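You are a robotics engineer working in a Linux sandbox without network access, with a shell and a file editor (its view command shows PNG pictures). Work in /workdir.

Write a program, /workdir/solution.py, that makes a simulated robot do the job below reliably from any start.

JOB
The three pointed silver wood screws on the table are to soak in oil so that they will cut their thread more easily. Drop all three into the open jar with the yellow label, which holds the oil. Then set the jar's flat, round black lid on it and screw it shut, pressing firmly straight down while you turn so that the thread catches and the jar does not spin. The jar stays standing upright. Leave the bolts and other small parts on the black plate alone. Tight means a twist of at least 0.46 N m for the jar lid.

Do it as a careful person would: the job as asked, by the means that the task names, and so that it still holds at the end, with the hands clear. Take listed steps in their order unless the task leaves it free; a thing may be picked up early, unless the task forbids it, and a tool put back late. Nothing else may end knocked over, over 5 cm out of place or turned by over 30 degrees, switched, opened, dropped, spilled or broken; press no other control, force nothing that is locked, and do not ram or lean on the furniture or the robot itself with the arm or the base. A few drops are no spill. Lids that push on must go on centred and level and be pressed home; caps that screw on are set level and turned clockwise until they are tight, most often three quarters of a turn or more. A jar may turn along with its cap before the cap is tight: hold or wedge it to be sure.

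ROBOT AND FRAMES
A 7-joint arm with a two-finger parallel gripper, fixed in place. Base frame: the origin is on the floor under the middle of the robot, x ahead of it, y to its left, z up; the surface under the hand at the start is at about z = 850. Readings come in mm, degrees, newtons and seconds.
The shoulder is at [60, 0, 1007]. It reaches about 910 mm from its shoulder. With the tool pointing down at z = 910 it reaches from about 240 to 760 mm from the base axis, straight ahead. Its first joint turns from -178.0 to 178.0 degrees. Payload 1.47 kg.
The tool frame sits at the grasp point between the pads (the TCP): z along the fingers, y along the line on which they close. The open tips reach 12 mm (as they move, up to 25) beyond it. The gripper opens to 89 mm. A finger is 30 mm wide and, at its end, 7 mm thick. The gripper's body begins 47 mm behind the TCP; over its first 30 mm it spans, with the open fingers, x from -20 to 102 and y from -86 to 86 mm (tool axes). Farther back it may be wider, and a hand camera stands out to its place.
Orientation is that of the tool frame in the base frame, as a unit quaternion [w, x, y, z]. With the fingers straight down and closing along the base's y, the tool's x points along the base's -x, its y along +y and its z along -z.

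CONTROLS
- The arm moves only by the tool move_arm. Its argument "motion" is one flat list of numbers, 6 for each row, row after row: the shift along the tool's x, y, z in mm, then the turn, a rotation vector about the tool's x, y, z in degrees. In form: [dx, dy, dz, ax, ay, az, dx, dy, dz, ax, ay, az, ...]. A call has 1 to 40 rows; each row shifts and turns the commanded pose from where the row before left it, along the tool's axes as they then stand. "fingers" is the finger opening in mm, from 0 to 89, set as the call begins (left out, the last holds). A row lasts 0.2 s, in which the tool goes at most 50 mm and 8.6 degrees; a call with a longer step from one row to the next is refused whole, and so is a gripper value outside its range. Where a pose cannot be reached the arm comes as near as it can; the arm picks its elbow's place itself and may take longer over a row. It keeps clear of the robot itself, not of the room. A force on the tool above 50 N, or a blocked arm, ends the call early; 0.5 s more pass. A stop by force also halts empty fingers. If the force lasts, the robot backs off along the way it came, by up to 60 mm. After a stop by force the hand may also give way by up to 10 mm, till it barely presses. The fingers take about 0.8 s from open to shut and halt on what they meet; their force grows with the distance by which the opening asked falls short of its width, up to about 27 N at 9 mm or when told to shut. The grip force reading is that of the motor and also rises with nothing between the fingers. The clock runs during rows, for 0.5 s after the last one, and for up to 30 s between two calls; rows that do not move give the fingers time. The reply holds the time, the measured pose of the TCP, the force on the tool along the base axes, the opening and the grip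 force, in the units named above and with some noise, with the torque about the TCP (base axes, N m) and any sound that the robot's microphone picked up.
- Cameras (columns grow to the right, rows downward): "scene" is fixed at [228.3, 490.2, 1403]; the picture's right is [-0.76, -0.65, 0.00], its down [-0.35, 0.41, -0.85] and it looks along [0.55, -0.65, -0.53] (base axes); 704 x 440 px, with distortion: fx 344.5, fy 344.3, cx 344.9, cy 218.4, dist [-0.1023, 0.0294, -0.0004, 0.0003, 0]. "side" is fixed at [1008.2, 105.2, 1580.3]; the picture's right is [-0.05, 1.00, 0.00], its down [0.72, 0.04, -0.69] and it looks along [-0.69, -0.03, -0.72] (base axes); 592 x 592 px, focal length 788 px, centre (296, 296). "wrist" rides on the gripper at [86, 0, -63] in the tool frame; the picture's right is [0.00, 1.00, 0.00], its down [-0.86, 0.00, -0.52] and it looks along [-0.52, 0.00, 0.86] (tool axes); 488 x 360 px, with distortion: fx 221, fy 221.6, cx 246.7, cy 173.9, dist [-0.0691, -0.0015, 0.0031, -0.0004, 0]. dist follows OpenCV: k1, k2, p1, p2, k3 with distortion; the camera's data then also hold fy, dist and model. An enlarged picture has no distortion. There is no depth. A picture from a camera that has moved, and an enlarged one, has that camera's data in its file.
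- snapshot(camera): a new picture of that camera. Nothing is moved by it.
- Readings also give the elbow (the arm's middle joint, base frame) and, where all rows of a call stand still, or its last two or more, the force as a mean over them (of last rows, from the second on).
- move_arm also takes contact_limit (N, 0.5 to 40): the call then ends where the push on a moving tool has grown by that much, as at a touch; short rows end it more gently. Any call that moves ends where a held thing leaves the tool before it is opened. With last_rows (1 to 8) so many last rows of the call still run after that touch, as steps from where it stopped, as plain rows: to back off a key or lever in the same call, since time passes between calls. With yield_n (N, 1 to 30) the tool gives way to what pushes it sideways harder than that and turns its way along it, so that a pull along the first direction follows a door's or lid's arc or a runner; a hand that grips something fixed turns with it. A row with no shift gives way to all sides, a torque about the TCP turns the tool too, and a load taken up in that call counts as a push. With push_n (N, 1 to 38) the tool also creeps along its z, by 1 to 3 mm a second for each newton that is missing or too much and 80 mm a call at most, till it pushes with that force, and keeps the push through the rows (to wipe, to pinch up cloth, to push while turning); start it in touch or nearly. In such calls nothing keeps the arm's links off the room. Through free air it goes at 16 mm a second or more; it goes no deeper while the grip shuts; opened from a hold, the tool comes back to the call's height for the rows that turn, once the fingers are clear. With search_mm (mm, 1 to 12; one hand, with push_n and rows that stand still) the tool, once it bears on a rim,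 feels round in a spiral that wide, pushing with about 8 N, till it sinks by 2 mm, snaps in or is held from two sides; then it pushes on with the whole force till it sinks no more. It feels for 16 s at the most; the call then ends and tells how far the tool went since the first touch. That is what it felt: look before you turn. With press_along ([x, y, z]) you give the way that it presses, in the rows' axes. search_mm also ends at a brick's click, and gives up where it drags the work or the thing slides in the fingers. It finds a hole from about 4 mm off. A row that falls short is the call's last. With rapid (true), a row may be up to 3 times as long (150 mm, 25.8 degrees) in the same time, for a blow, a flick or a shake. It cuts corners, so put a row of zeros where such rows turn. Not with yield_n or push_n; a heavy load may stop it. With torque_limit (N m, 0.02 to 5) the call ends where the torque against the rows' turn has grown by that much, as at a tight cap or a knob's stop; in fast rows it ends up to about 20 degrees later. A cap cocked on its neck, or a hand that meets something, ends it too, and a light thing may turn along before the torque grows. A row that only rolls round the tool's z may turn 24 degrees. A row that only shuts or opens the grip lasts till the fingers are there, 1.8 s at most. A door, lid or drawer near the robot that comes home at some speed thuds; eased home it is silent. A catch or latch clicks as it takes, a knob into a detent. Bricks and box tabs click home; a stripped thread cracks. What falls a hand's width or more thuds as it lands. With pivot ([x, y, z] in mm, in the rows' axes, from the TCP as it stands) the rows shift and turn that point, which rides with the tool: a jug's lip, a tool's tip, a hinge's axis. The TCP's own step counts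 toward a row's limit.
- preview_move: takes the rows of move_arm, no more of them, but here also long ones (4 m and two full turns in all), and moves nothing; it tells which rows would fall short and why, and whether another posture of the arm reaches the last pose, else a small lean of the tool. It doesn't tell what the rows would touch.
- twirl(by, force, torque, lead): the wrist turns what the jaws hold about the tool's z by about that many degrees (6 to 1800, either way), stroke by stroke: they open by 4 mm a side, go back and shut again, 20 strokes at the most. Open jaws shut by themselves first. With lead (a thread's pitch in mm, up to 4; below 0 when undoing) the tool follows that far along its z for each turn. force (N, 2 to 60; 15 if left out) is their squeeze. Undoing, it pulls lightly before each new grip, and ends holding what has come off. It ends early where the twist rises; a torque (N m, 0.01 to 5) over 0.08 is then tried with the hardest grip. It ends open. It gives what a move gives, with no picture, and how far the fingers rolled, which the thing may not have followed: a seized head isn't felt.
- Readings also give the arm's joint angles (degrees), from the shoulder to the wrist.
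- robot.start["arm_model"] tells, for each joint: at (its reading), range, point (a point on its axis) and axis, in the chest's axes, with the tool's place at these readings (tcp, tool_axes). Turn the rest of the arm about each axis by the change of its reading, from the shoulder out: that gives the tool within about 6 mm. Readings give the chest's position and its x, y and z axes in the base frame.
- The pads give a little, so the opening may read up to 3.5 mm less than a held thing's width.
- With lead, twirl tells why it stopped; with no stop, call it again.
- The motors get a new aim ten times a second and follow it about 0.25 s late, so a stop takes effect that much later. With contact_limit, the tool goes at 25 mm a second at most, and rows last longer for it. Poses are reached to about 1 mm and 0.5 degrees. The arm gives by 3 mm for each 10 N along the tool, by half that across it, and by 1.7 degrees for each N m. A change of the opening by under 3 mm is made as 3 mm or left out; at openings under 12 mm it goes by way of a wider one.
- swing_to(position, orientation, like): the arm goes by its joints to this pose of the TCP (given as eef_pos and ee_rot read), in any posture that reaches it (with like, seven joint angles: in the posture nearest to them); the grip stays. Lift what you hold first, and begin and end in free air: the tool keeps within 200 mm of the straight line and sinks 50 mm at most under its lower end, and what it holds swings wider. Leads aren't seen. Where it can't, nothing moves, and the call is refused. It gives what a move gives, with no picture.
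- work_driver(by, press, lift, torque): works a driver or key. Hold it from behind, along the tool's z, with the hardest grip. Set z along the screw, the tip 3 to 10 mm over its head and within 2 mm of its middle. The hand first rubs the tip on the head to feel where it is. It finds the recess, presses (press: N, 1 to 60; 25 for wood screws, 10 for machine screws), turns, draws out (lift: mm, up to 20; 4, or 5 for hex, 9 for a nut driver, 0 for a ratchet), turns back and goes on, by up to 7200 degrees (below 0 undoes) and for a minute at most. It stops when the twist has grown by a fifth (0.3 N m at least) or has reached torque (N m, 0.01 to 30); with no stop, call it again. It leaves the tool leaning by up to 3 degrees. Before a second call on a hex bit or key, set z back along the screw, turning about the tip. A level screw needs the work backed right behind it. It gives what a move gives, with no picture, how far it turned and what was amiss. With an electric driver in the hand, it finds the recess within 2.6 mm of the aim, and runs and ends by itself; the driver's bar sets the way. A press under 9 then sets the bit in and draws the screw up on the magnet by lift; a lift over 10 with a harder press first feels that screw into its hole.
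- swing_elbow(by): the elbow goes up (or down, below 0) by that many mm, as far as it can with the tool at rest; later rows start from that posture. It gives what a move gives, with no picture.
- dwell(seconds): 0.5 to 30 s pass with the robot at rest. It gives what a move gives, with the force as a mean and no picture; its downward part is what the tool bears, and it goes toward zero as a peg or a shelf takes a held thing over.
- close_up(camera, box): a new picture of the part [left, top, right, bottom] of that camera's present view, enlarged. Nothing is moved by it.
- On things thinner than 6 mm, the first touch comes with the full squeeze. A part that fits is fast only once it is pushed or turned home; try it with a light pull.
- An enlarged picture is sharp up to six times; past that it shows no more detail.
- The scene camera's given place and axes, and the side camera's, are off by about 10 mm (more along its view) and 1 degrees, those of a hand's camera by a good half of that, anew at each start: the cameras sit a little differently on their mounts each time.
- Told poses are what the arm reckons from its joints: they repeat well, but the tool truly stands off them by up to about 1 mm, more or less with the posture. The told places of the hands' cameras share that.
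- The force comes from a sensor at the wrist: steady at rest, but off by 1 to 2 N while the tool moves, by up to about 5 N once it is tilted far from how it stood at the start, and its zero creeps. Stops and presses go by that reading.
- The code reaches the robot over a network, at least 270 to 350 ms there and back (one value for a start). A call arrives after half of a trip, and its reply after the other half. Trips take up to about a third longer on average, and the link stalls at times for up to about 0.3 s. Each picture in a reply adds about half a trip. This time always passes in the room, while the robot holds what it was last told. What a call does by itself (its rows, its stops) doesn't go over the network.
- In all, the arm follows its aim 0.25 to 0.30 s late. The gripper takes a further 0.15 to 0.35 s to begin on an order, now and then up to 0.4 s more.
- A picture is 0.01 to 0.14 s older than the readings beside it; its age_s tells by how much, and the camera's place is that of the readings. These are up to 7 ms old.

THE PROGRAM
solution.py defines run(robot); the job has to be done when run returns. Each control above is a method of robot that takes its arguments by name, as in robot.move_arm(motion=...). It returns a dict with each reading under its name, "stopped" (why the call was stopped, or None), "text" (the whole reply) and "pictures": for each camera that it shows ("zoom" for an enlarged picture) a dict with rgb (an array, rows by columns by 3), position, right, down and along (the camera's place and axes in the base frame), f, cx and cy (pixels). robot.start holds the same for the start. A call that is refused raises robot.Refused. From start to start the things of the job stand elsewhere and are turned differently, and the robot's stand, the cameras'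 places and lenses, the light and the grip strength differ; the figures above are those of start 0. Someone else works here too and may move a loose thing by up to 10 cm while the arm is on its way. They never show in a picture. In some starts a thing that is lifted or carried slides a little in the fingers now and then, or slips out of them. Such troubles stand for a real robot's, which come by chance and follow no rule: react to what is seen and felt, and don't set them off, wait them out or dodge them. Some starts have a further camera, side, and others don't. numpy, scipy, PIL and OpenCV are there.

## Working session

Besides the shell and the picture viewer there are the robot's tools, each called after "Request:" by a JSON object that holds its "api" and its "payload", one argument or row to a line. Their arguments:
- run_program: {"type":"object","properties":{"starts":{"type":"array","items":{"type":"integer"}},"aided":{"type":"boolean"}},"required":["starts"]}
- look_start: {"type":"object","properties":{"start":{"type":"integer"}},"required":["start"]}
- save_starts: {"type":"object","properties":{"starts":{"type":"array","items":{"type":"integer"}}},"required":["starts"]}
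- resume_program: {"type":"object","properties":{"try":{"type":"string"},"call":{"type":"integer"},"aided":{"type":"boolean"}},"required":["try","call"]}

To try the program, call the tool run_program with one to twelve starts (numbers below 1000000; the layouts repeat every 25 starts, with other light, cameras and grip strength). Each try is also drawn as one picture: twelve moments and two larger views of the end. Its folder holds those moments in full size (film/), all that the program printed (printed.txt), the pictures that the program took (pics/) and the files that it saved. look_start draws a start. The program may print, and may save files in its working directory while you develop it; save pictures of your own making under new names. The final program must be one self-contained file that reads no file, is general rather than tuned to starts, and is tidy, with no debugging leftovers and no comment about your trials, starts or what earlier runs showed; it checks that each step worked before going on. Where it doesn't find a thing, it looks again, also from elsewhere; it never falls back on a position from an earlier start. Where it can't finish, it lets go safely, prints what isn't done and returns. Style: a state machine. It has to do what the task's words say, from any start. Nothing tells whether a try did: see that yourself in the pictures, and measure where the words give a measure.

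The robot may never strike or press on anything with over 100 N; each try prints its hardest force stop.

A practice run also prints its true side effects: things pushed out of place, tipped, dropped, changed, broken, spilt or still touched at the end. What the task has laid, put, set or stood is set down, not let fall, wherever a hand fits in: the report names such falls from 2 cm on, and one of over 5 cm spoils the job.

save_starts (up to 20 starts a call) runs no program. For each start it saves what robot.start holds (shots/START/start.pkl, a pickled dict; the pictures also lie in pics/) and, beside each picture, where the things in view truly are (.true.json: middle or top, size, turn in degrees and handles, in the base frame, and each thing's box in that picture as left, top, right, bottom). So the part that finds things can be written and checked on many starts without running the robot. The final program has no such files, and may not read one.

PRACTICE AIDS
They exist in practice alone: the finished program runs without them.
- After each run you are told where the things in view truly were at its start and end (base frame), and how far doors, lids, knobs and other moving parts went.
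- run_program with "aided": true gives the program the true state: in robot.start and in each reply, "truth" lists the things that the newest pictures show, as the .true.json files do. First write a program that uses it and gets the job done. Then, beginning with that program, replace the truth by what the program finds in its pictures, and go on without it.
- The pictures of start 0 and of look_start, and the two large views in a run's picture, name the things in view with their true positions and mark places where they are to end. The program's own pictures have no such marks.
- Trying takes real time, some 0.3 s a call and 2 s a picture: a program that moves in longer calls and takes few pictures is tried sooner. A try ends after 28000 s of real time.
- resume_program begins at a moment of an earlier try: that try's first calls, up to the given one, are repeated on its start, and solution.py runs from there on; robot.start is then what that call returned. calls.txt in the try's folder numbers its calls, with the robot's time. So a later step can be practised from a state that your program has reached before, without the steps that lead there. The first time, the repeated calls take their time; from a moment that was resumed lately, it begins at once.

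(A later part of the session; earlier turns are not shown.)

```bash
cd /workdir && wc -l main.py && sed -n 1,330p main.py
```

```text
946 main.py
"""Drop three wood screws into the jar of oil, then screw the jar's lid on tight.

Everything is found with the wrist camera, which is first calibrated on the jar's mouth.
Units are mm, degrees, N and N m; places are in the base frame unless said otherwise.
"""
import collections
import enum
import itertools

import cv2
import numpy as np
from scipy import ndimage, optimize
from scipy.spatial.transform import Rotation

# The job and its things.
SCREW_COUNT = 3
TIGHT_TWIST = 0.46
TABLE = 850.0
SCREW_Z = TABLE + 3             # axis of a screw that lies on the table
JAR_RADIUS = 38.0
JAR_RIM = TABLE + 90
JAR_NECK = TABLE + 78           # level of the amber disc that shows in the open mouth
LID_HEIGHT = 15.0
LID_WIDTH = 68.5
LID_FACE_RADIUS = 32.5          # the flat top, inside the ribs
LID_SEATED = JAR_RIM + 6.5      # top of the lid when it sits on the neck, not yet turned
LID_HOME = JAR_RIM + 3.5        # top of the lid when it is screwed down

# The robot.
SHOULDER = np.array([60.0, 0.0, 1007.0])
WRIST_BEHIND, WRIST_ASIDE = 247.0, 76.0     # the wrist's centre, from the TCP
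ARM_SPAN = 636.0                # farthest that the wrist's centre is taken from the shoulder
WORK_RANGE = (190.0, 850.0)     # distance from the shoulder's axis within which things count
OPEN = 89.0
TIP = 25.0                      # fingertips beyond the TCP, when nearly shut
CLEAR_Z = 1010.0                # TCP height at which the hand passes over everything
TIGHT_PRESS = 48.5              # just under the 50 N at which the arm stops itself
STILL = [0.0] * 6


class Setback(Exception):
    """A step didn't work; the state machine recovers and tries again."""


# ---------------------------------------------------------------- geometry

def turned(vector):
    return Rotation.from_rotvec(np.asarray(vector, float), degrees=True).as_matrix()


def turn_of(matrix):
    return Rotation.from_matrix(matrix).as_rotvec(degrees=True)


def heading(angle):
    return np.array([np.cos(np.radians(angle)), np.sin(np.radians(angle))])


def bearing(vector):
    return float(np.degrees(np.arctan2(vector[1], vector[0])))


def polar(place):
    """Distance from the shoulder's axis, and azimuth about it."""
    offset = np.asarray(place, float)[:2] - SHOULDER[:2]
    return float(np.hypot(*offset)), bearing(offset)


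def from_polar(radius, azimuth):
    return SHOULDER[:2] + radius * heading(azimuth)


def distance(a, b):
    return float(np.linalg.norm(np.subtract(a, b)))


class Pose:
    """The TCP's place, the tool's yaw, and the lean of the fingers from straight down.

    The yaw isn't wrapped: less the place's azimuth it lies between 0 and 360, the two ends
    of the last joint's travel. At 180 the camera stands outward of the hand.
    """

    def __init__(self, place, yaw, lean=(0.0, 0.0)):
        self.place = np.asarray(place, float)
        self.yaw = yaw
        self.lean = np.asarray(lean, float)
        self.axes = (turned([lean[1], -lean[0], 0]) @ turned([0, 0, yaw])
                     @ np.diag([-1.0, 1.0, -1.0]))

    @classmethod
    def bringing(cls, tool_point, place, yaw, lean=(0.0, 0.0)):
        """The pose that brings a point of the tool to a place."""
        return cls(place - cls(place, yaw, lean).axes @ tool_point, yaw, lean)

    def shifted(self, shift):
        return Pose(self.place + shift, self.yaw, self.lean)

    def backed(self, by):
        return self.shifted(-by * self.axes[:, 2])

    def at_least(self, z):
        return self.shifted([0, 0, max(0.0, z - self.place[2])])

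    def overreach(self):
        forward = self.axes[:, 2]
        offset = self.place - WRIST_BEHIND * forward - SHOULDER
        along = offset @ forward
        return np.hypot(along, distance(offset, along * forward) - WRIST_ASIDE) - ARM_SPAN

    def within_reach(self):
        """This pose, drawn in toward the robot as far as the arm needs."""
        pose = self
        for _ in range(4):
            pose = pose.shifted([*(-max(0.0, pose.overreach()) * heading(polar(pose.place)[1])), 0])
        return pose

    def clearance(self, jar, opening):
        """Gap between the hand, taken as a few boxes, and the jar."""
        boxes = [(-15, 15, opening / 2 + 9, -10, TIP),                  # fingers
                 (-15, 15, opening / 2 + 25, -30, -10),                 # lower links
                 (-15, 15, min(opening / 2 + 50, 88), -70, -30),        # upper links
                 (-32, 32, 55, -150, -38),                              # body
                 (-58, -28, 22, -120, -68),                             # box on the body
                 (68, 110, 20, -90, -45)]                               # camera
        points = np.concatenate([np.mgrid[x0:x1:4j, -y:y:9j, z0:z1:4j].reshape(3, -1).T
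                                 for x0, x1, y, z0, z1 in boxes]) @ self.axes.T + self.place
        aside = np.linalg.norm(points[:, :2] - jar, axis=1) - JAR_RADIUS
        return float(np.maximum(aside, points[:, 2] - JAR_RIM).min())


def plan_grasp(place, yaws, opening, hover, jar, failed_yaws):
    """The most nearly upright pose that brings the fingertips to a place, in reach and clear
    of the jar, there and on the way in along the tool's axis."""
    azimuth = polar(place)[1]
    leans = [(0.0, 0.0)] + [tilt * heading(azimuth + way) for tilt in range(3, 37, 3)
                            for way in range(0, 360, 30)]
    choices = []
    for yaw, lean in itertools.product(yaws, leans):
        pitch, roll = np.dot(lean, -heading(yaw)), np.dot(lean, heading(yaw + 90))
        cost = abs(roll) + 0.4 * abs(pitch) + abs(yaw - azimuth - 180) / 120
        cost += 4 * sum(abs(yaw - failed) < 25 for failed in failed_yaws)
        choices.append((cost, yaw, lean, pitch))
    for _, yaw, lean, pitch in sorted(choices, key=lambda choice: choice[0]):
        # Pitched fingers reach down with one corner, so the grip moves toward that corner.
        corner = -np.sign(pitch) * max(0.0, 15 - 80 / max(abs(pitch), 1e-6))
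        pose = Pose.bringing([corner, 0, TIP - 2], place, yaw, lean)
        way_in = [pose.backed(by) for by in (0, hover / 3, 2 * hover / 3, hover)]
        if all(p.overreach() <= 0 and p.clearance(jar, opening) > 6 for p in way_in):
            return pose
    raise Setback("no grasp is both in reach and clear of the jar")


# ---------------------------------------------------------------- pictures

class View:
    """An enlarged wrist picture, with the camera's mounting error (shift, turn) taken out."""

    def __init__(self, picture, error):
        self.picture = picture
        axes = np.column_stack([picture["right"], picture["down"], picture["along"]])
        self.place = np.asarray(picture["position"], float) + axes @ error[:3]
        self.axes = axes @ turned(error[3:])
        self.middle = np.array([picture["cx"], picture["cy"]])

    def pixel(self, points):
        rays = (np.asarray(points, float) - self.place) @ self.axes
        return self.middle + self.picture["f"] * rays[..., :2] / np.maximum(rays[..., 2:], 1e-3)

    def point(self, pixel, z):
        ray = self.axes @ [*((pixel - self.middle) / self.picture["f"]), 1]
        return self.place[:2] + ray[:2] * (z - self.place[2]) / ray[2]


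class Plan:
    """A view redrawn to scale on a level plane: a patch of a size, in cells of so many mm."""

    def __init__(self, view, centre, size, z, cell, angle=0.0):
        self.cell = cell
        self.axes = np.column_stack([heading(angle), heading(angle + 90)])
        half = np.round(np.broadcast_to(size, 2) / 2 / cell).astype(int)
        self.origin = np.asarray(centre[:2], float) - self.axes @ half * cell
        columns, rows = np.meshgrid(*(np.arange(2 * n + 1) for n in half))
        points = np.dstack([self.xy(columns, rows), np.full(rows.shape, z)])
        pixels = view.pixel(points).astype(np.float32)
        whole = view.picture["rgb"].astype(np.float32)
        rgb = cv2.remap(whole, pixels, None, cv2.INTER_CUBIC,
                        borderMode=cv2.BORDER_REPLICATE).clip(0, 255)
        self.seen = ((pixels > 1) & (pixels < np.array(whole.shape[1::-1]) - 2)).all(axis=2)
        # Both channels are relative to the picture's median, which is the grey bench.
        self.light = self._light(rgb) - np.median(self._light(whole))
        self.warmth = self._warmth(rgb) - np.median(self._warmth(whole))

    @staticmethod
    def _light(rgb):
        return np.log(rgb.mean(axis=2) + 12)

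    @staticmethod
    def _warmth(rgb):
        return np.log((rgb[..., 0] + 5) / (rgb[..., 2] + 5))

    def xy(self, column, row):
        return self.origin + np.stack([column, row], axis=-1) @ self.axes.T * self.cell

    def blur(self, image, mm):
        return cv2.GaussianBlur(image.astype(np.float32), (0, 0), mm / self.cell)


def correlate(image, kernel):
    return cv2.filter2D(image.astype(np.float32), -1, kernel.astype(np.float32),
                        borderType=cv2.BORDER_CONSTANT)


def best_circle(plan, image, radii, allowed, brighter_inside):
    """Score (0 to 1) and centre of the circle along which the image's edges lie best."""
    down, right = np.gradient(plan.blur(image, 1.2 * plan.cell))
    slope = right + 1j * down
    grain = np.median(np.abs(slope[plan.seen])) + 1e-6 if plan.seen.any() else 1.0
    # Squaring the edge directions makes a rising and a falling edge count alike.
    power, floor = (1, 3 * grain) if brighter_inside else (2, 1.2 * grain)
    edges = plan.seen * (-slope / np.hypot(np.abs(slope), floor)) ** power
    scores = []
    for radius in radii:
        n = int(radius / plan.cell) + 4
        offset = np.arange(-n, n + 1)[None, :] + 1j * np.arange(-n, n + 1)[:, None]
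        ring = np.exp(-0.5 * ((np.abs(offset) - radius / plan.cell) / 0.9) ** 2)
        kernel = ring / ring.sum() * np.exp(1j * power * np.angle(offset))
        scores.append(allowed * (correlate(edges.real, kernel.real)
                                 + correlate(edges.imag, kernel.imag)))
    score = max(scores, key=np.max)
    if score.max() <= 0:
        return 0.0, plan.origin
    patches, _ = ndimage.label(score > 0.8 * score.max())
    row, column = ndimage.center_of_mass(score - 0.8 * score.max(), patches,
                                         patches.flat[score.argmax()])
    return float(score.max()), plan.xy(column, row)


def find_mouth(view, near, size, cell):
    """Middle of the open jar's mouth, a dark amber disc with the yellow label beside it."""
    plan = Plan(view, near, size, JAR_NECK, cell)
    amber = plan.seen & (plan.blur(plan.warmth, 1.5) > 0.22) & (plan.light < 0.45)
    label = plan.seen & (plan.warmth > 0.45) & (plan.light > 0.2)
    allowed = (plan.blur(amber, 12) > 0.5) & (plan.blur(label, 25) > 0.0005)
    score, centre = best_circle(plan, plan.warmth.clip(-0.1, 0.6),
                                np.arange(25.5, 30.1, cell), allowed, True)
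    return centre if score > 0.72 else None


def mouth_under_fingers(view, jar, angle):
    """Whether amber shows on both sides of the fingers, which point along an angle."""
    plan = Plan(view, jar, 60, JAR_NECK, 1.0, angle)
    along, across = np.meshgrid(np.arange(-30, 31), np.arange(-30, 31))
    ring = (np.hypot(along, across) < 26) & (along > 8)
    amber = plan.seen & (plan.warmth > 0.22)
    return all(amber[ring & (side * across > 13)].mean() > 0.4 for side in (1, -1))


def silver_in_jar(view, jar):
    """Area of narrow, bright things on the jar's floor, as seen from straight above."""
    plan = Plan(view, jar, 84, TABLE + 8, 0.5)
    light = plan.blur(plan.light, 0.6)
    narrow = cv2.morphologyEx(light, cv2.MORPH_TOPHAT,
                              cv2.getStructuringElement(cv2.MORPH_ELLIPSE, (21, 21)))
    rows, columns = np.indices(light.shape)
    ring = np.hypot(rows - rows.mean(), columns - columns.mean()).round().astype(int)
    glass = np.array(ndimage.median(narrow, ring, np.arange(ring.max() + 1)))[ring]
    silver = (narrow - glass > 0.12) & (ring * plan.cell < 32)
    return float(ndimage.binary_opening(silver, np.ones((3, 3))).sum() * plan.cell ** 2)


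def find_lid(view, near, size, cell, z):
    """Middle of the lid's top at a height: a plain, dark grey disc."""
    plan = Plan(view, near, size, z, cell)
    rough = np.abs(plan.blur(plan.light, 1.2) - plan.blur(plan.light, 4))
    plain = (plan.seen & (np.abs(plan.blur(plan.warmth, 1.5)) < 0.2) & (plan.light < 0.5)
             & (rough < 0.06))
    radii = LID_FACE_RADIUS + np.arange(-1, 1.6, cell)
    score, centre = best_circle(plan, plan.light, radii, plan.blur(plain, 11) > 0.9, False)
    return centre if score > 0.58 else None


Bar = collections.namedtuple("Bar", "middle angle length sign contrast")


def standing_out(middle, left, right, sign):
    return np.minimum(sign * (middle - left), sign * (middle - right))


def trace_bar(view, middle, angle, sign, cell):
    """Follow a grey bar of a screw's size, lighter (sign 1) or darker than the ground."""
    gap = round(5.5 / cell)
    for _ in range(3):
        strip = Plan(view, middle, (150, 22), SCREW_Z, cell, angle)
        light = ndimage.gaussian_filter(strip.light, (1.0 / cell, 1.2 / cell))
        ridge = standing_out(light[gap:-gap], light[:-2 * gap], light[2 * gap:], sign).clip(0)
        ridge *= strip.seen[gap:-gap]
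        across, along = ((np.arange(n) - n // 2) * cell for n in ridge.shape)
        profile = ridge[np.abs(across) <= 2].max(axis=0)
        contrast = np.median(profile[np.abs(along) < 10])
        runs, _ = ndimage.label(ndimage.binary_closing(profile > 0.3 * contrast,
                                                       np.ones(int(3 / cell) | 1)))
        seed = runs[len(along) // 2]
        run = runs == seed
        if contrast < 0.1 or not seed or run.sum() * cell < 15:
            return None
        weight = ridge[:, run] ** 2 + 1e-12
        slope, offset = np.polyfit(along[run], across @ weight / weight.sum(axis=0), 1,
                                   w=np.minimum(profile[run], contrast))
        centre = along[run].mean()
        middle = middle + strip.axes @ [centre, offset + slope * centre]
        angle += np.degrees(np.arctan(slope))
    length = run.sum() * cell
    grey = abs(np.median(strip.warmth[len(strip.warmth) // 2, run])) < 0.22
    return Bar(middle, angle, length, sign, contrast) if grey and 27 < length < 66 else None


def find_bars(view, near, size, cell):
    """Everything that may be a screw, the plainest first."""
    plan = Plan(view, near, size, SCREW_Z, 1.0)
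    x, y = np.meshgrid(np.arange(-18, 19), np.arange(-18, 19))
    angles = np.arange(0, 180, 10)
    scores = []
    for c, s in map(heading, angles):
        bands = [np.exp(-((x * c + y * s) / 13) ** 4 - 0.5 * ((y * c - x * s - aside) / 1.2) ** 2)
                 for aside in (0, -6, 6)]
        middle, left, right = (correlate(plan.light, band / band.sum()) for band in bands)
        # Silver looks darker than the ground only where that is bright.
        scores.append([standing_out(middle, left, right, 1),
                       standing_out(middle, left, right, -1) * (np.minimum(left, right) > 0.5)])
```

```bash
cd /workdir && sed -n 330,1000p main.py
```

```text
                       standing_out(middle, left, right, -1) * (np.minimum(left, right) > 0.5)])
    scores = np.array(scores)
    best = scores.max(axis=(0, 1)) * plan.seen
    rows, columns = np.nonzero((best == ndimage.maximum_filter(best, 15)) & (best > 0.1))
    bars = []
    for k in np.argsort(-best[rows, columns])[:80]:
        way, darker = divmod(scores[:, :, rows[k], columns[k]].argmax(), 2)
        bar = trace_bar(view, plan.xy(columns[k], rows[k]), angles[way], 1 - 2 * darker, cell)
        if bar and all(distance(bar.middle, other.middle) > 6 for other in bars):
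            bars.append(bar)
    return sorted(bars, key=lambda bar: -bar.contrast)


def thread_end(view, bar):
    """Toward which end (1 or -1) a bar bears a wood screw's coarse thread; 0 if it has none."""
    cell, count = 0.25, 1024
    strip = Plan(view, bar.middle, (bar.length - 4, 6), SCREW_Z, cell, bar.angle)
    ripple = strip.light - ndimage.gaussian_filter1d(strip.light, 2.0 / cell, axis=1)
    pitch = count * cell / np.maximum(np.arange(count // 2 + 1), 1)
    coarse = (pitch > 2.2) & (pitch < 3.1)

    def power(part):
        return (np.abs(np.fft.rfft(part, count)) ** 2).mean(axis=0)

    whole = power(ripple)
    peak = np.argmax(whole * coarse)
    depth = 2 * np.sqrt(whole[peak]) / ripple.shape[1]
    if depth < 0.035 or whole[peak] < 6 * whole[(pitch > 1.5) & (pitch < 5) & ~coarse].mean():
        return 0
    back, front = (power(half)[peak] for half in np.array_split(ripple, 2, axis=1))
    return 1 if front > back else -1


# ---------------------------------------------------------------- the robot

class Arm:
    """Moves of the hand, and the readings after the last of them."""

    def __init__(self, robot):
        self.robot = robot
        self.reply = robot.start

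    @property
    def pose(self):
        place = self.reply["eef_pos"]
        axes = Rotation.from_quat(np.roll(self.reply["ee_rot"], -1)).as_matrix()
        lean = np.degrees(np.arccos(np.clip(-axes[2, 2], -1, 1))) * heading(bearing(axes[:, 2]))
        yaw = bearing(-turned([-lean[1], lean[0], 0]) @ axes[:, 0])
        by_joint = polar(place)[1] + 180 - self.reply["joint angles"][6]
        return Pose(place, yaw + 360 * round((by_joint - yaw) / 360), lean)

    @property
    def width(self):
        return self.reply["gripper_width"]

    @property
    def force(self):
        return np.array(self.reply["wrist_force"], float)

    @property
    def twist(self):
        """The torque against a clockwise turn of the upright hand."""
        return self.reply["ft_torque"][2]

    @property
    def roll_left(self):
        """How far the wrist can still turn clockwise, and how far back."""
        return np.abs(self.reply["joints allow a turn about the tool's z of"])

    def move(self, rows, **options):
        """Run rows; returns why they were stopped, or None."""
        self.reply = self.robot.move_arm(motion=[float(v) for v in np.ravel(rows)], **options)
        return self.reply["stopped"]

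    def grip(self, opening):
        self.move([STILL] * 7, fingers=opening)

    def rows_through(self, goals, step):
        """Rows from here through the goals, in arcs about the shoulder."""
        def numbers(pose):
            return np.array([*polar(pose.place), pose.place[2], pose.yaw, *pose.lean])

        rows, last = [], self.pose
        for start, goal in zip([last, *goals], goals):
            a, b = numbers(start), numbers(goal)
            way = np.linalg.norm((b - a)[:3] * [1, np.radians(max(a[0], b[0])), 1])
            count = int(max(way / step, distance(a[3:], b[3:]) / 7)) + 1
            for radius, azimuth, z, yaw, *lean in np.linspace(a, b, count + 1)[1:]:
                pose = Pose([*from_polar(radius, azimuth), z], yaw, lean)
                if goal.overreach() <= 0 < pose.overreach() - 6:
                    pose = pose.within_reach()
                rows.append([*(last.axes.T @ (pose.place - last.place)),
                             *turn_of(last.axes.T @ pose.axes)])
                last = pose
        return rows

    def go(self, *goals, step=38, **options):
        """Go through the goals in free air, and make sure that the last is reached."""
        goals = [goal.within_reach() for goal in goals]
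        for _ in range(2):
            rows = self.rows_through(goals, step)
            for first in range(0, len(rows), 40):
                stopped = self.move(rows[first:first + 40], **options)
                if stopped:
                    raise Setback(stopped)
            here, goals = self.pose, goals[-1:]
            off = distance(here.place, goals[0].place)
            askew = np.linalg.norm(turn_of(here.axes.T @ goals[0].axes))
            if off < 2.5 and askew < 1.5:
                return
            if off > 25 or askew > 15:
                break
        raise Setback("the arm fell short of a pose")

    def travel(self, goal, **options):
        """Go to a pose over the top of everything on the table."""
        self.go(self.pose.at_least(CLEAR_Z), goal.at_least(CLEAR_Z), goal, **options)

    def feel(self, goal, limit=3.0):
        """Go slowly toward a pose; tells whether the hand touched something on the way."""
        return bool(self.move(self.rows_through([goal], 4)[:40], contact_limit=limit))

    def unload(self):
        for _ in range(6):
            load = np.linalg.norm(self.force)
            if load < 8:
                break
            self.move([[0, 0, -0.3 * load, 0, 0, 0], STILL])

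    def back_off(self, by):
        """Take off any load, and draw the hand back along its own axis."""
        self.unload()
        self.go(self.pose.backed(by), step=20)

    def right_wrist(self):
        """If the wrist has flipped over, swing back into the usual posture, high over the table."""
        joints = self.reply["joint angles"]
        if abs(joints[4]) > 95 or joints[5] < 0:
            azimuth = polar(self.pose.place)[1]
            goal = Pose([*from_polar(420, azimuth), TABLE + 330], azimuth + 180)
            self.reply = self.robot.swing_to(
                position=goal.place.tolist(),
                orientation=np.roll(Rotation.from_matrix(goal.axes).as_quat(), 1).tolist(),
                like=[azimuth, -20, 0, 90, 0, 100, 0])

    def bear_down(self, turns, force):
        """Turn clockwise by so much a row while pressing with a force.

        The arm sags under its load, so each call first gives way to the side force and
        stands the tool upright again.
        """
        axes, options = self.pose.axes, {}
        shift = axes.T @ [*(0.12 * self.force[:2]), 0]
        tilt = axes.T @ (0.7 * np.degrees(np.cross(axes[:, 2], [0, 0, -1])))
        if force <= 38:
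            options["push_n"] = force
        else:       # more than push_n gives: edge the aim downward, a little each call
            shift[2] += np.clip(0.25 * (force - np.linalg.norm(self.force)), -1.0, 1.5)
        rows = np.array([[0, 0, 0, 0, 0, turn] for turn in turns], float)
        rows[0] += [*shift, *tilt]
        stopped = self.move(rows, **options)
        if stopped:
            raise Setback(stopped)


class Eye:
    """The wrist camera."""

    def __init__(self, robot, arm):
        self.robot, self.arm = robot, arm
        self.lens = robot.start["pictures"]["wrist"]
        self.error = np.zeros(6)
        told, tool = View(self.lens, self.error), arm.pose
        self.mount = tool.axes.T @ (told.place - tool.place)
        self.mount_axes = tool.axes.T @ told.axes

    def over(self, xy, z, side=180.0, pitch=31.0):
        """The pose with the camera at a place; at a pitch of 31 it looks straight down."""
        yaw = polar(xy)[1] + side
        return Pose.bringing(self.mount, [*xy, z], yaw, -pitch * heading(yaw))

    def zoom(self, target, width):
        """An enlarged view about a point, that many mm wide."""
        tool, lens = self.arm.pose, self.lens
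        ray = self.mount_axes.T @ (tool.axes.T @ (target - tool.place) - self.mount)
        ray = turned(self.error[3:]).T @ (ray - self.error[:3])
        slope = ray[:2] / ray[2]
        bend = 1 + lens.get("dist", [0.0])[0] * min(slope @ slope, 2.0)
        size = np.array(lens["rgb"].shape[1::-1], float)
        half = size / 2 * np.clip(lens["f"] * width / ray[2] / size[0], 1 / 6, 1)
        middle = np.clip([lens["cx"], lens["cy"]] + lens["f"] * bend * slope, half, size - half)
        box = [int(round(v)) for v in (*(middle - half), *(middle + half))]
        return View(self.robot.close_up(camera="wrist", box=box)["pictures"]["zoom"], self.error)

    def calibrate(self, sightings, z):
        """Fit the mounting error to (picture, pixel) sightings of one point at a height.

        Returns the point, and the largest misfit of a sighting.
        """
        def points(error):
            return np.array([View(picture, error).point(pixel, z) for picture, pixel in sightings])

        def misfit(error):
            found = points(error)
            return [*((found - found.mean(axis=0)).ravel() / 0.4),
                    *(error / [6, 6, 6, 0.7, 0.7, 0.7])]

        self.error = optimize.least_squares(misfit, np.zeros(6)).x
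        found = points(self.error)
        return found.mean(axis=0), np.linalg.norm(found - found.mean(axis=0), axis=1).max()


# ---------------------------------------------------------------- the job

class State(enum.Enum):
    """Each state names the method of Job that does its work and returns the next state."""
    FIND_JAR = "find_jar"
    CALIBRATE = "calibrate"
    FIND_SCREW = "find_screw"
    PICK_SCREW = "pick_screw"
    DROP_SCREW = "drop_screw"
    CHECK_JAR = "check_jar"
    FIND_LID = "find_lid"
    PICK_LID = "pick_lid"
    SEAT_LID = "seat_lid"
    RUN_DOWN = "run_down"
    TIGHTEN = "tighten"
    RECOVER = "recover"
    FINISH = "finish"
    END = None


# The setbacks that a state may meet before the job is given up.
PATIENCE = {State.FIND_JAR: 1, State.CALIBRATE: 3, State.FIND_SCREW: 1, State.PICK_SCREW: 12,
            State.DROP_SCREW: 10, State.CHECK_JAR: 3, State.FIND_LID: 1, State.PICK_LID: 7,
            State.SEAT_LID: 7, State.RUN_DOWN: 6, State.TIGHTEN: 3, State.RECOVER: 5,
            State.FINISH: 2}


class Job:
    def __init__(self, robot):
        self.robot = robot
        self.arm = Arm(robot)
        self.eye = Eye(robot, self.arm)
        self.calibrated = False
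        self.jar = self.lid = self.screw = None     # where each was last seen
        self.lid_top = TABLE + LID_HEIGHT
        self.held = None                            # "screw", "lid" or None
        self.picked_at = None                       # the pose in which that was taken
        self.lid_in_hand = None
        self.failed_yaws = []
        self.silver = 0.0                           # area of screws seen in the jar
        self.screws_dropped = self.screws_in = 0
        self.lid_on = self.tight = False

    def run(self):
        state, setbacks = State.FIND_JAR, collections.Counter()
        while state is not State.END:
            try:
                state = getattr(self, state.value)()
            except (Setback, self.robot.Refused) as setback:
                print(f"{state.name}: {setback}")
                setbacks[state] += 1
                patient = setbacks[state] <= PATIENCE[state]
                if state is State.FINISH:
                    state = State.FINISH if patient else State.END
                else:
                    state = State.RECOVER if patient else State.FINISH
        self.report()

    def report(self):
        if self.screws_in < SCREW_COUNT:
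            print(f"Not done: only {self.screws_in} of {SCREW_COUNT} screws are in the jar.")
        if not self.lid_on:
            print("Not done: the lid isn't on the jar.")
        elif not self.tight:
            print(f"Not done: the lid is on, but wasn't felt to reach {TIGHT_TWIST} N m.")
        else:
            print("Done: the screws are in the oil and the lid is tight.")

    # Looking for things.

    def search(self, near=None):
        """Views of the table, each with its middle: about a place first, then of all that
        is in reach, and then of all of it again from elsewhere."""
        stations = []
        if near is not None:
            radius, azimuth = polar(near)
            stations.append((np.clip(radius, 450, 680), azimuth, [radius]))
        stations += [(500, azimuth, [380, 660]) for azimuth in (0, 30, -30, 60, 90, -60)]
        stations += [(600, azimuth, [380, 660]) for azimuth in range(-75, 121, 30)]
        for radius, azimuth, middles in stations:
            self.arm.travel(self.eye.over(from_polar(radius, azimuth), TABLE + 420),
                            fingers=0 if self.held else OPEN)
            for middle in (from_polar(r, azimuth) for r in middles):
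                yield self.eye.zoom([*middle, TABLE], 480), middle

    def sight_jar(self, pose_for, near):
        """The jar's mouth as seen from about straight above; None if it isn't near there."""
        for _ in range(4):
            self.arm.travel(pose_for(near))
            found = find_mouth(self.eye.zoom([*near, JAR_NECK], 260), near, 300, 0.75)
            if found is None or distance(found, near) < 6:
                return found
            near = found
        return None

    def locate_jar(self, pose_for):
        found = None if self.jar is None else self.sight_jar(pose_for, self.jar)
        if found is None:
            for view, middle in self.search(self.jar):
                guess = find_mouth(view, middle, 660, 1.25)
                if guess is not None and polar(guess)[0] < WORK_RANGE[1]:
                    found = self.sight_jar(pose_for, guess)
                    if found is not None:
                        break
            else:
                raise Setback("the jar isn't to be seen")
        self.jar = found

    def above_jar(self, xy):
        """The camera straight over the jar, and the fingers out of its way."""
        return self.eye.over(xy, JAR_NECK + 170, pitch=14)

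    def sight_lid(self, near, yaw):
        """The lid's top as seen from over it with the hand upright, or None."""
        self.arm.travel(Pose([*near, self.lid_top + 105], yaw), fingers=OPEN)
        return find_lid(self.eye.zoom([*near, self.lid_top], 170), near, 130, 0.5, self.lid_top)

    # The jar.

    def find_jar(self):
        self.locate_jar(self.above_jar)
        return State.CALIBRATE

    def calibrate(self):
        sightings = []
        for side, pitch, height in ((180, 31, 190), (115, 31, 190), (110, 6, 170), (180, 6, 200),
                                    (250, 6, 170), (245, 31, 190), (180, 31, 350)):
            self.arm.travel(self.eye.over(self.jar, JAR_NECK + height, side, pitch))
            view = self.eye.zoom([*self.jar, JAR_NECK], 150)
            found = find_mouth(view, self.jar, 120, 0.4)
            if found is None:
                raise Setback("the jar's mouth went out of sight")
            sightings.append((view.picture, view.pixel([*found, JAR_NECK])))
            self.jar, misfit = self.eye.calibrate(sightings, JAR_NECK)
        print("misfit", misfit, self.eye.error.round(2))
        if misfit > 1.5:
            raise Setback("the views of the jar don't agree")
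        self.calibrated = True
        return State.FIND_SCREW

    # The screws.

    def find_screw(self):
        for view, middle in self.search(self.screw.middle if self.screw else None):
            bars = [bar for bar in find_bars(view, middle, 640, 0.6)
                    if WORK_RANGE[0] < polar(bar.middle)[0] < WORK_RANGE[1]
                    and distance(bar.middle, self.jar) > JAR_RADIUS]
            for bar in bars[:6]:
                close = self.eye.zoom([*bar.middle, SCREW_Z], 150)
                bar = trace_bar(close, bar.middle, bar.angle, bar.sign, 0.3) or bar
                if thread_end(close, bar):
                    self.screw = bar
                    return State.PICK_SCREW
        # One screw may hide another in the jar; then none is left on the table.
        if self.screws_dropped >= SCREW_COUNT:
            self.screws_in = SCREW_COUNT
            return State.FIND_LID
        raise Setback("no further screw is to be seen")

    def screw_grasp(self, bar, toward_point, opening, yaw_near=None):
        """The grasp for a screw: about its middle, with the head outside the pads."""
        azimuth = polar(bar.middle)[1]
        yaws = [azimuth + side for side in (bar.angle - azimuth) % 180 + np.array([0, 180])
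                if 35 < side < 325]
        if yaw_near is not None:
            yaws = [yaw_near + (bar.angle - yaw_near + 90) % 180 - 90]
        spot = bar.middle + toward_point * max(0.0, 21 - bar.length / 2) * heading(bar.angle)
        return plan_grasp([*spot, SCREW_Z], yaws, opening, 100, self.jar, self.failed_yaws)

    def pick_screw(self):
        arm, bar, opening = self.arm, self.screw, 17.0
        grasp = self.screw_grasp(bar, 0, opening)
        arm.travel(grasp.backed(100), fingers=opening)
        view = self.eye.zoom([*bar.middle, SCREW_Z], 150)
        bar = trace_bar(view, bar.middle, bar.angle, bar.sign, 0.3) or bar
        toward_point = thread_end(view, bar)
        if not toward_point:
            raise Setback("the screw isn't where it was seen")
        self.screw = bar
        grasp = self.screw_grasp(bar, toward_point, opening, grasp.yaw)
        self.failed_yaws.append(grasp.yaw)
        arm.go(grasp.backed(90))
        if arm.feel(grasp.backed(18)):
            raise Setback("something is in the way of the screw")
        arm.go(grasp.backed(14), step=4)
        if not arm.feel(grasp.backed(-6)):
            raise Setback("the fingers found no table beside the screw")
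        # Leaning sideways, the lower finger rises as it shuts; the hand goes down with it.
        sink = (opening - 5) / 2 * abs(arm.pose.axes[2, 1]) - 0.5
        arm.move([[0, 0, sink, 0, 0, 0]] + [STILL] * 7, fingers=0)
        if not 3 < arm.width < 10:
            raise Setback("the fingers didn't shut on a screw")
        self.held, self.picked_at = "screw", arm.pose
        arm.back_off(100)
        return State.DROP_SCREW

    def drop_screw(self):
        def slanted(height):
            """The screw stands steeply over the mouth. The hand leans across the arm, which
            keeps the wrist well bent."""
            return Pose.bringing([0, 0, TIP - 3], [*self.jar, JAR_RIM + height], way + 180,
                                 55 * heading(way))

        arm = self.arm
        self.locate_jar(self.above_jar)
        way = polar(self.jar)[1] + 55
        arm.go(slanted(42))
        if arm.feel(slanted(8)):
            raise Setback("the screw met something over the jar")
        if not mouth_under_fingers(self.eye.zoom([*self.jar, JAR_NECK], 130), self.jar, way):
            raise Setback("the jar's mouth isn't under the screw")
        if arm.width < 3:
            raise Setback("the screw has left the fingers")
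        arm.grip(16)
        self.held, self.screw, self.failed_yaws = None, None, []
        self.screws_dropped += 1
        arm.go(slanted(50))
        return State.CHECK_JAR

    def check_jar(self):
        self.locate_jar(self.above_jar)
        silver = silver_in_jar(self.eye.zoom([*self.jar, TABLE + 8], 110), self.jar)
        print("silver", silver)
        if silver > self.silver + 40:
            self.screws_in += 1
        self.silver = max(self.silver, silver)
        return State.FIND_LID if self.screws_in == SCREW_COUNT else State.FIND_SCREW

    # The lid.

    def find_lid(self):
        if self.lid is not None:        # it has been handled, and may have come to lie on the jar
            self.lid_top = LID_SEATED
            if self.sight_lid(self.jar, polar(self.jar)[1] + 180) is not None:
                return State.RUN_DOWN
        self.lid_on, self.lid_top = False, TABLE + LID_HEIGHT
        for view, middle in self.search(self.lid):
            guess = find_lid(view, middle, 640, 1.0, self.lid_top)
            if guess is not None and WORK_RANGE[0] < polar(guess)[0] < WORK_RANGE[1]:
                close = self.eye.zoom([*guess, self.lid_top], 170)
                found = find_lid(close, guess, 110, 0.5, self.lid_top)
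                if found is not None:
                    self.lid = found
                    return State.PICK_LID
        raise Setback("the lid isn't to be seen")

    def pick_lid(self):
        arm = self.arm
        yaws = polar(self.lid)[1] + np.arange(60, 301, 30)
        yaw = plan_grasp([*self.lid, self.lid_top - LID_HEIGHT], yaws, OPEN, 100, self.jar,
                         self.failed_yaws).yaw
        found = self.sight_lid(self.lid, yaw)
        if found is None:
            raise Setback("the lid isn't where it was seen")
        self.lid = found
        self.failed_yaws.append(yaw)
        grasp = Pose([*self.lid, self.lid_top + 7.5], yaw)
        arm.go(grasp.backed(85))
        if arm.feel(grasp.backed(18)):
            raise Setback("something is in the way of the lid")
        arm.go(grasp.backed(16), step=4)
        if arm.feel(grasp):
            raise Setback("a finger came down on the lid")
        arm.grip(0)
        if abs(arm.width - LID_WIDTH) > 3:
            raise Setback("the fingers didn't shut on the lid")
        self.held, self.picked_at, self.failed_yaws = "lid", arm.pose, []
        self.lid_in_hand = arm.pose.axes.T @ ([*self.lid, self.lid_top] - arm.pose.place)
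        self.eye.zoom(arm.pose.place + arm.pose.axes @ self.lid_in_hand, 110)
        arm.back_off(60)
        return State.SEAT_LID

    def seat_lid(self):
        def beside(xy):
            azimuth = polar(xy)[1]
            return Pose([*(xy - 65 * heading(azimuth)), CLEAR_Z + 15], azimuth + 180)

        arm = self.arm
        self.locate_jar(beside)
        self.eye.zoom(arm.pose.place + arm.pose.axes @ self.lid_in_hand, 110)
        on_rim = Pose.bringing([self.lid_in_hand[0], 0, self.lid_in_hand[2]],
                               [*self.jar, JAR_RIM + LID_HEIGHT], polar(self.jar)[1] + 180)
        arm.go(on_rim.backed(30), on_rim.backed(14))
        if not arm.feel(on_rim.backed(-14)):
            raise Setback("the lid found no jar under it")
        if on_rim.place[2] - arm.pose.place[2] < 5:
            arm.move([STILL] * 5, push_n=14, search_mm=5)
            arm.move([[0, 0, -3.5, 0, 0, 0], STILL])
        sunk = on_rim.place[2] - arm.pose.place[2]
        print("sunk", sunk)
        if not 4 < sunk < 14:
            raise Setback("the lid didn't slip onto the jar's neck")
        arm.grip(OPEN)
        self.held, self.lid, self.lid_top = None, self.jar, LID_SEATED
        arm.back_off(60)
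        return State.RUN_DOWN

    def touch_lid(self):
        """Set the shut fingertips on the lid's middle, with the wrist wound back, and so
        measure the height of its top."""
        arm = self.arm
        yaw = polar(self.jar)[1] + 180
        self.lid = self.sight_lid(self.jar, yaw)
        if self.lid is None:
            self.lid, self.lid_on = self.jar, False
            raise Setback("the lid isn't on the jar")
        touch = Pose([*self.lid, self.lid_top + TIP - 0.6], yaw + arm.roll_left[1] - 25)
        arm.go(touch.backed(45), fingers=0)
        arm.go(touch.backed(20), step=13)
        if not arm.feel(touch.backed(-7)):
            raise Setback("the fingers found no lid on the jar")
        self.lid_top = arm.pose.place[2] - TIP + 0.6
        self.lid_on = self.lid_top < LID_SEATED + 3
        print("top", self.lid_top)

    def build_press(self, force):
        for stage in (10, 20, 28, 35):
            if stage <= force:
                self.arm.bear_down([0] * 5, stage)

    def run_down(self):
        arm, force = self.arm, 22.0
        self.touch_lid()
        if not self.lid_on:
            arm.back_off(60)
            return State.PICK_LID
        self.jar = self.lid
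        self.build_press(force)
        while arm.twist < 0.15 and arm.roll_left[0] > 40:
            arm.bear_down([5, 10, 10], force)
        met = arm.twist >= 0.15
        arm.back_off(40)
        if met:
            self.lid_top = LID_HOME
        return State.TIGHTEN if met else State.RUN_DOWN

    def tighten(self):
        """Only the table's friction holds the jar, so the press is as firm as the arm allows."""
        arm, force = self.arm, TIGHT_PRESS
        self.touch_lid()
        self.build_press(force)
        firm_strokes = 0
        for _ in range(24):
            firm = arm.force[2] > force - 1.5
            arm.bear_down([0, 3, 3, 3, 0, 0, 0] if firm else [0, 2, 0, 0], force)
            firm_strokes += firm
            if firm_strokes == 6:
                break
        for _ in range(5):
            arm.bear_down([0] * 6, force)
            missing = max(0.02, TIGHT_TWIST + 0.01 - arm.twist)
            stopped = arm.move([[0, 0, 0, 0, 0, 2]] * 7, torque_limit=missing)
            if stopped and "torque grew" not in stopped:
                raise Setback(stopped)
            if stopped:
                self.tight = True
                return State.FINISH
        raise Setback("the twist stayed too low")

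    # Setbacks, and the end.

    def get_clear(self):
        """Keep what is rightly held, let go of anything else, and draw the hand back."""
        arm = self.arm
        arm.unload()
        if self.held:
            arm.grip(0)
            least, most = (3, 10) if self.held == "screw" else (LID_WIDTH - 4, LID_WIDTH + 4)
            if not least < arm.width < most:
                self.held = None
        if not self.held and arm.width > 2:
            arm.grip(min(OPEN, arm.width + 12))
        if arm.pose.place[2] < CLEAR_Z:
            arm.go(arm.pose.backed(30), arm.pose.backed(60).at_least(CLEAR_Z), step=20)
        arm.right_wrist()

    def put_back(self):
        """Set down what the hand holds where it was taken from."""
        arm = self.arm
        arm.travel(self.picked_at.backed(60))
        arm.feel(self.picked_at.backed(-3))
        arm.grip(min(OPEN, arm.width + 15))
        self.held = None
        arm.back_off(60)

    def recover(self):
        self.get_clear()
        if not self.calibrated:
            return State.FIND_JAR
        if self.held:
            return State.DROP_SCREW if self.held == "screw" else State.SEAT_LID
        if self.screws_in < SCREW_COUNT:
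            return State.CHECK_JAR
        return State.RUN_DOWN if self.lid_on else State.FIND_LID

    def finish(self):
        self.get_clear()
        if self.held:
            self.put_back()
        self.arm.go(self.arm.pose.at_least(CLEAR_Z + 80), fingers=OPEN)
        return State.END


def run(robot):
    Job(robot).run()
```

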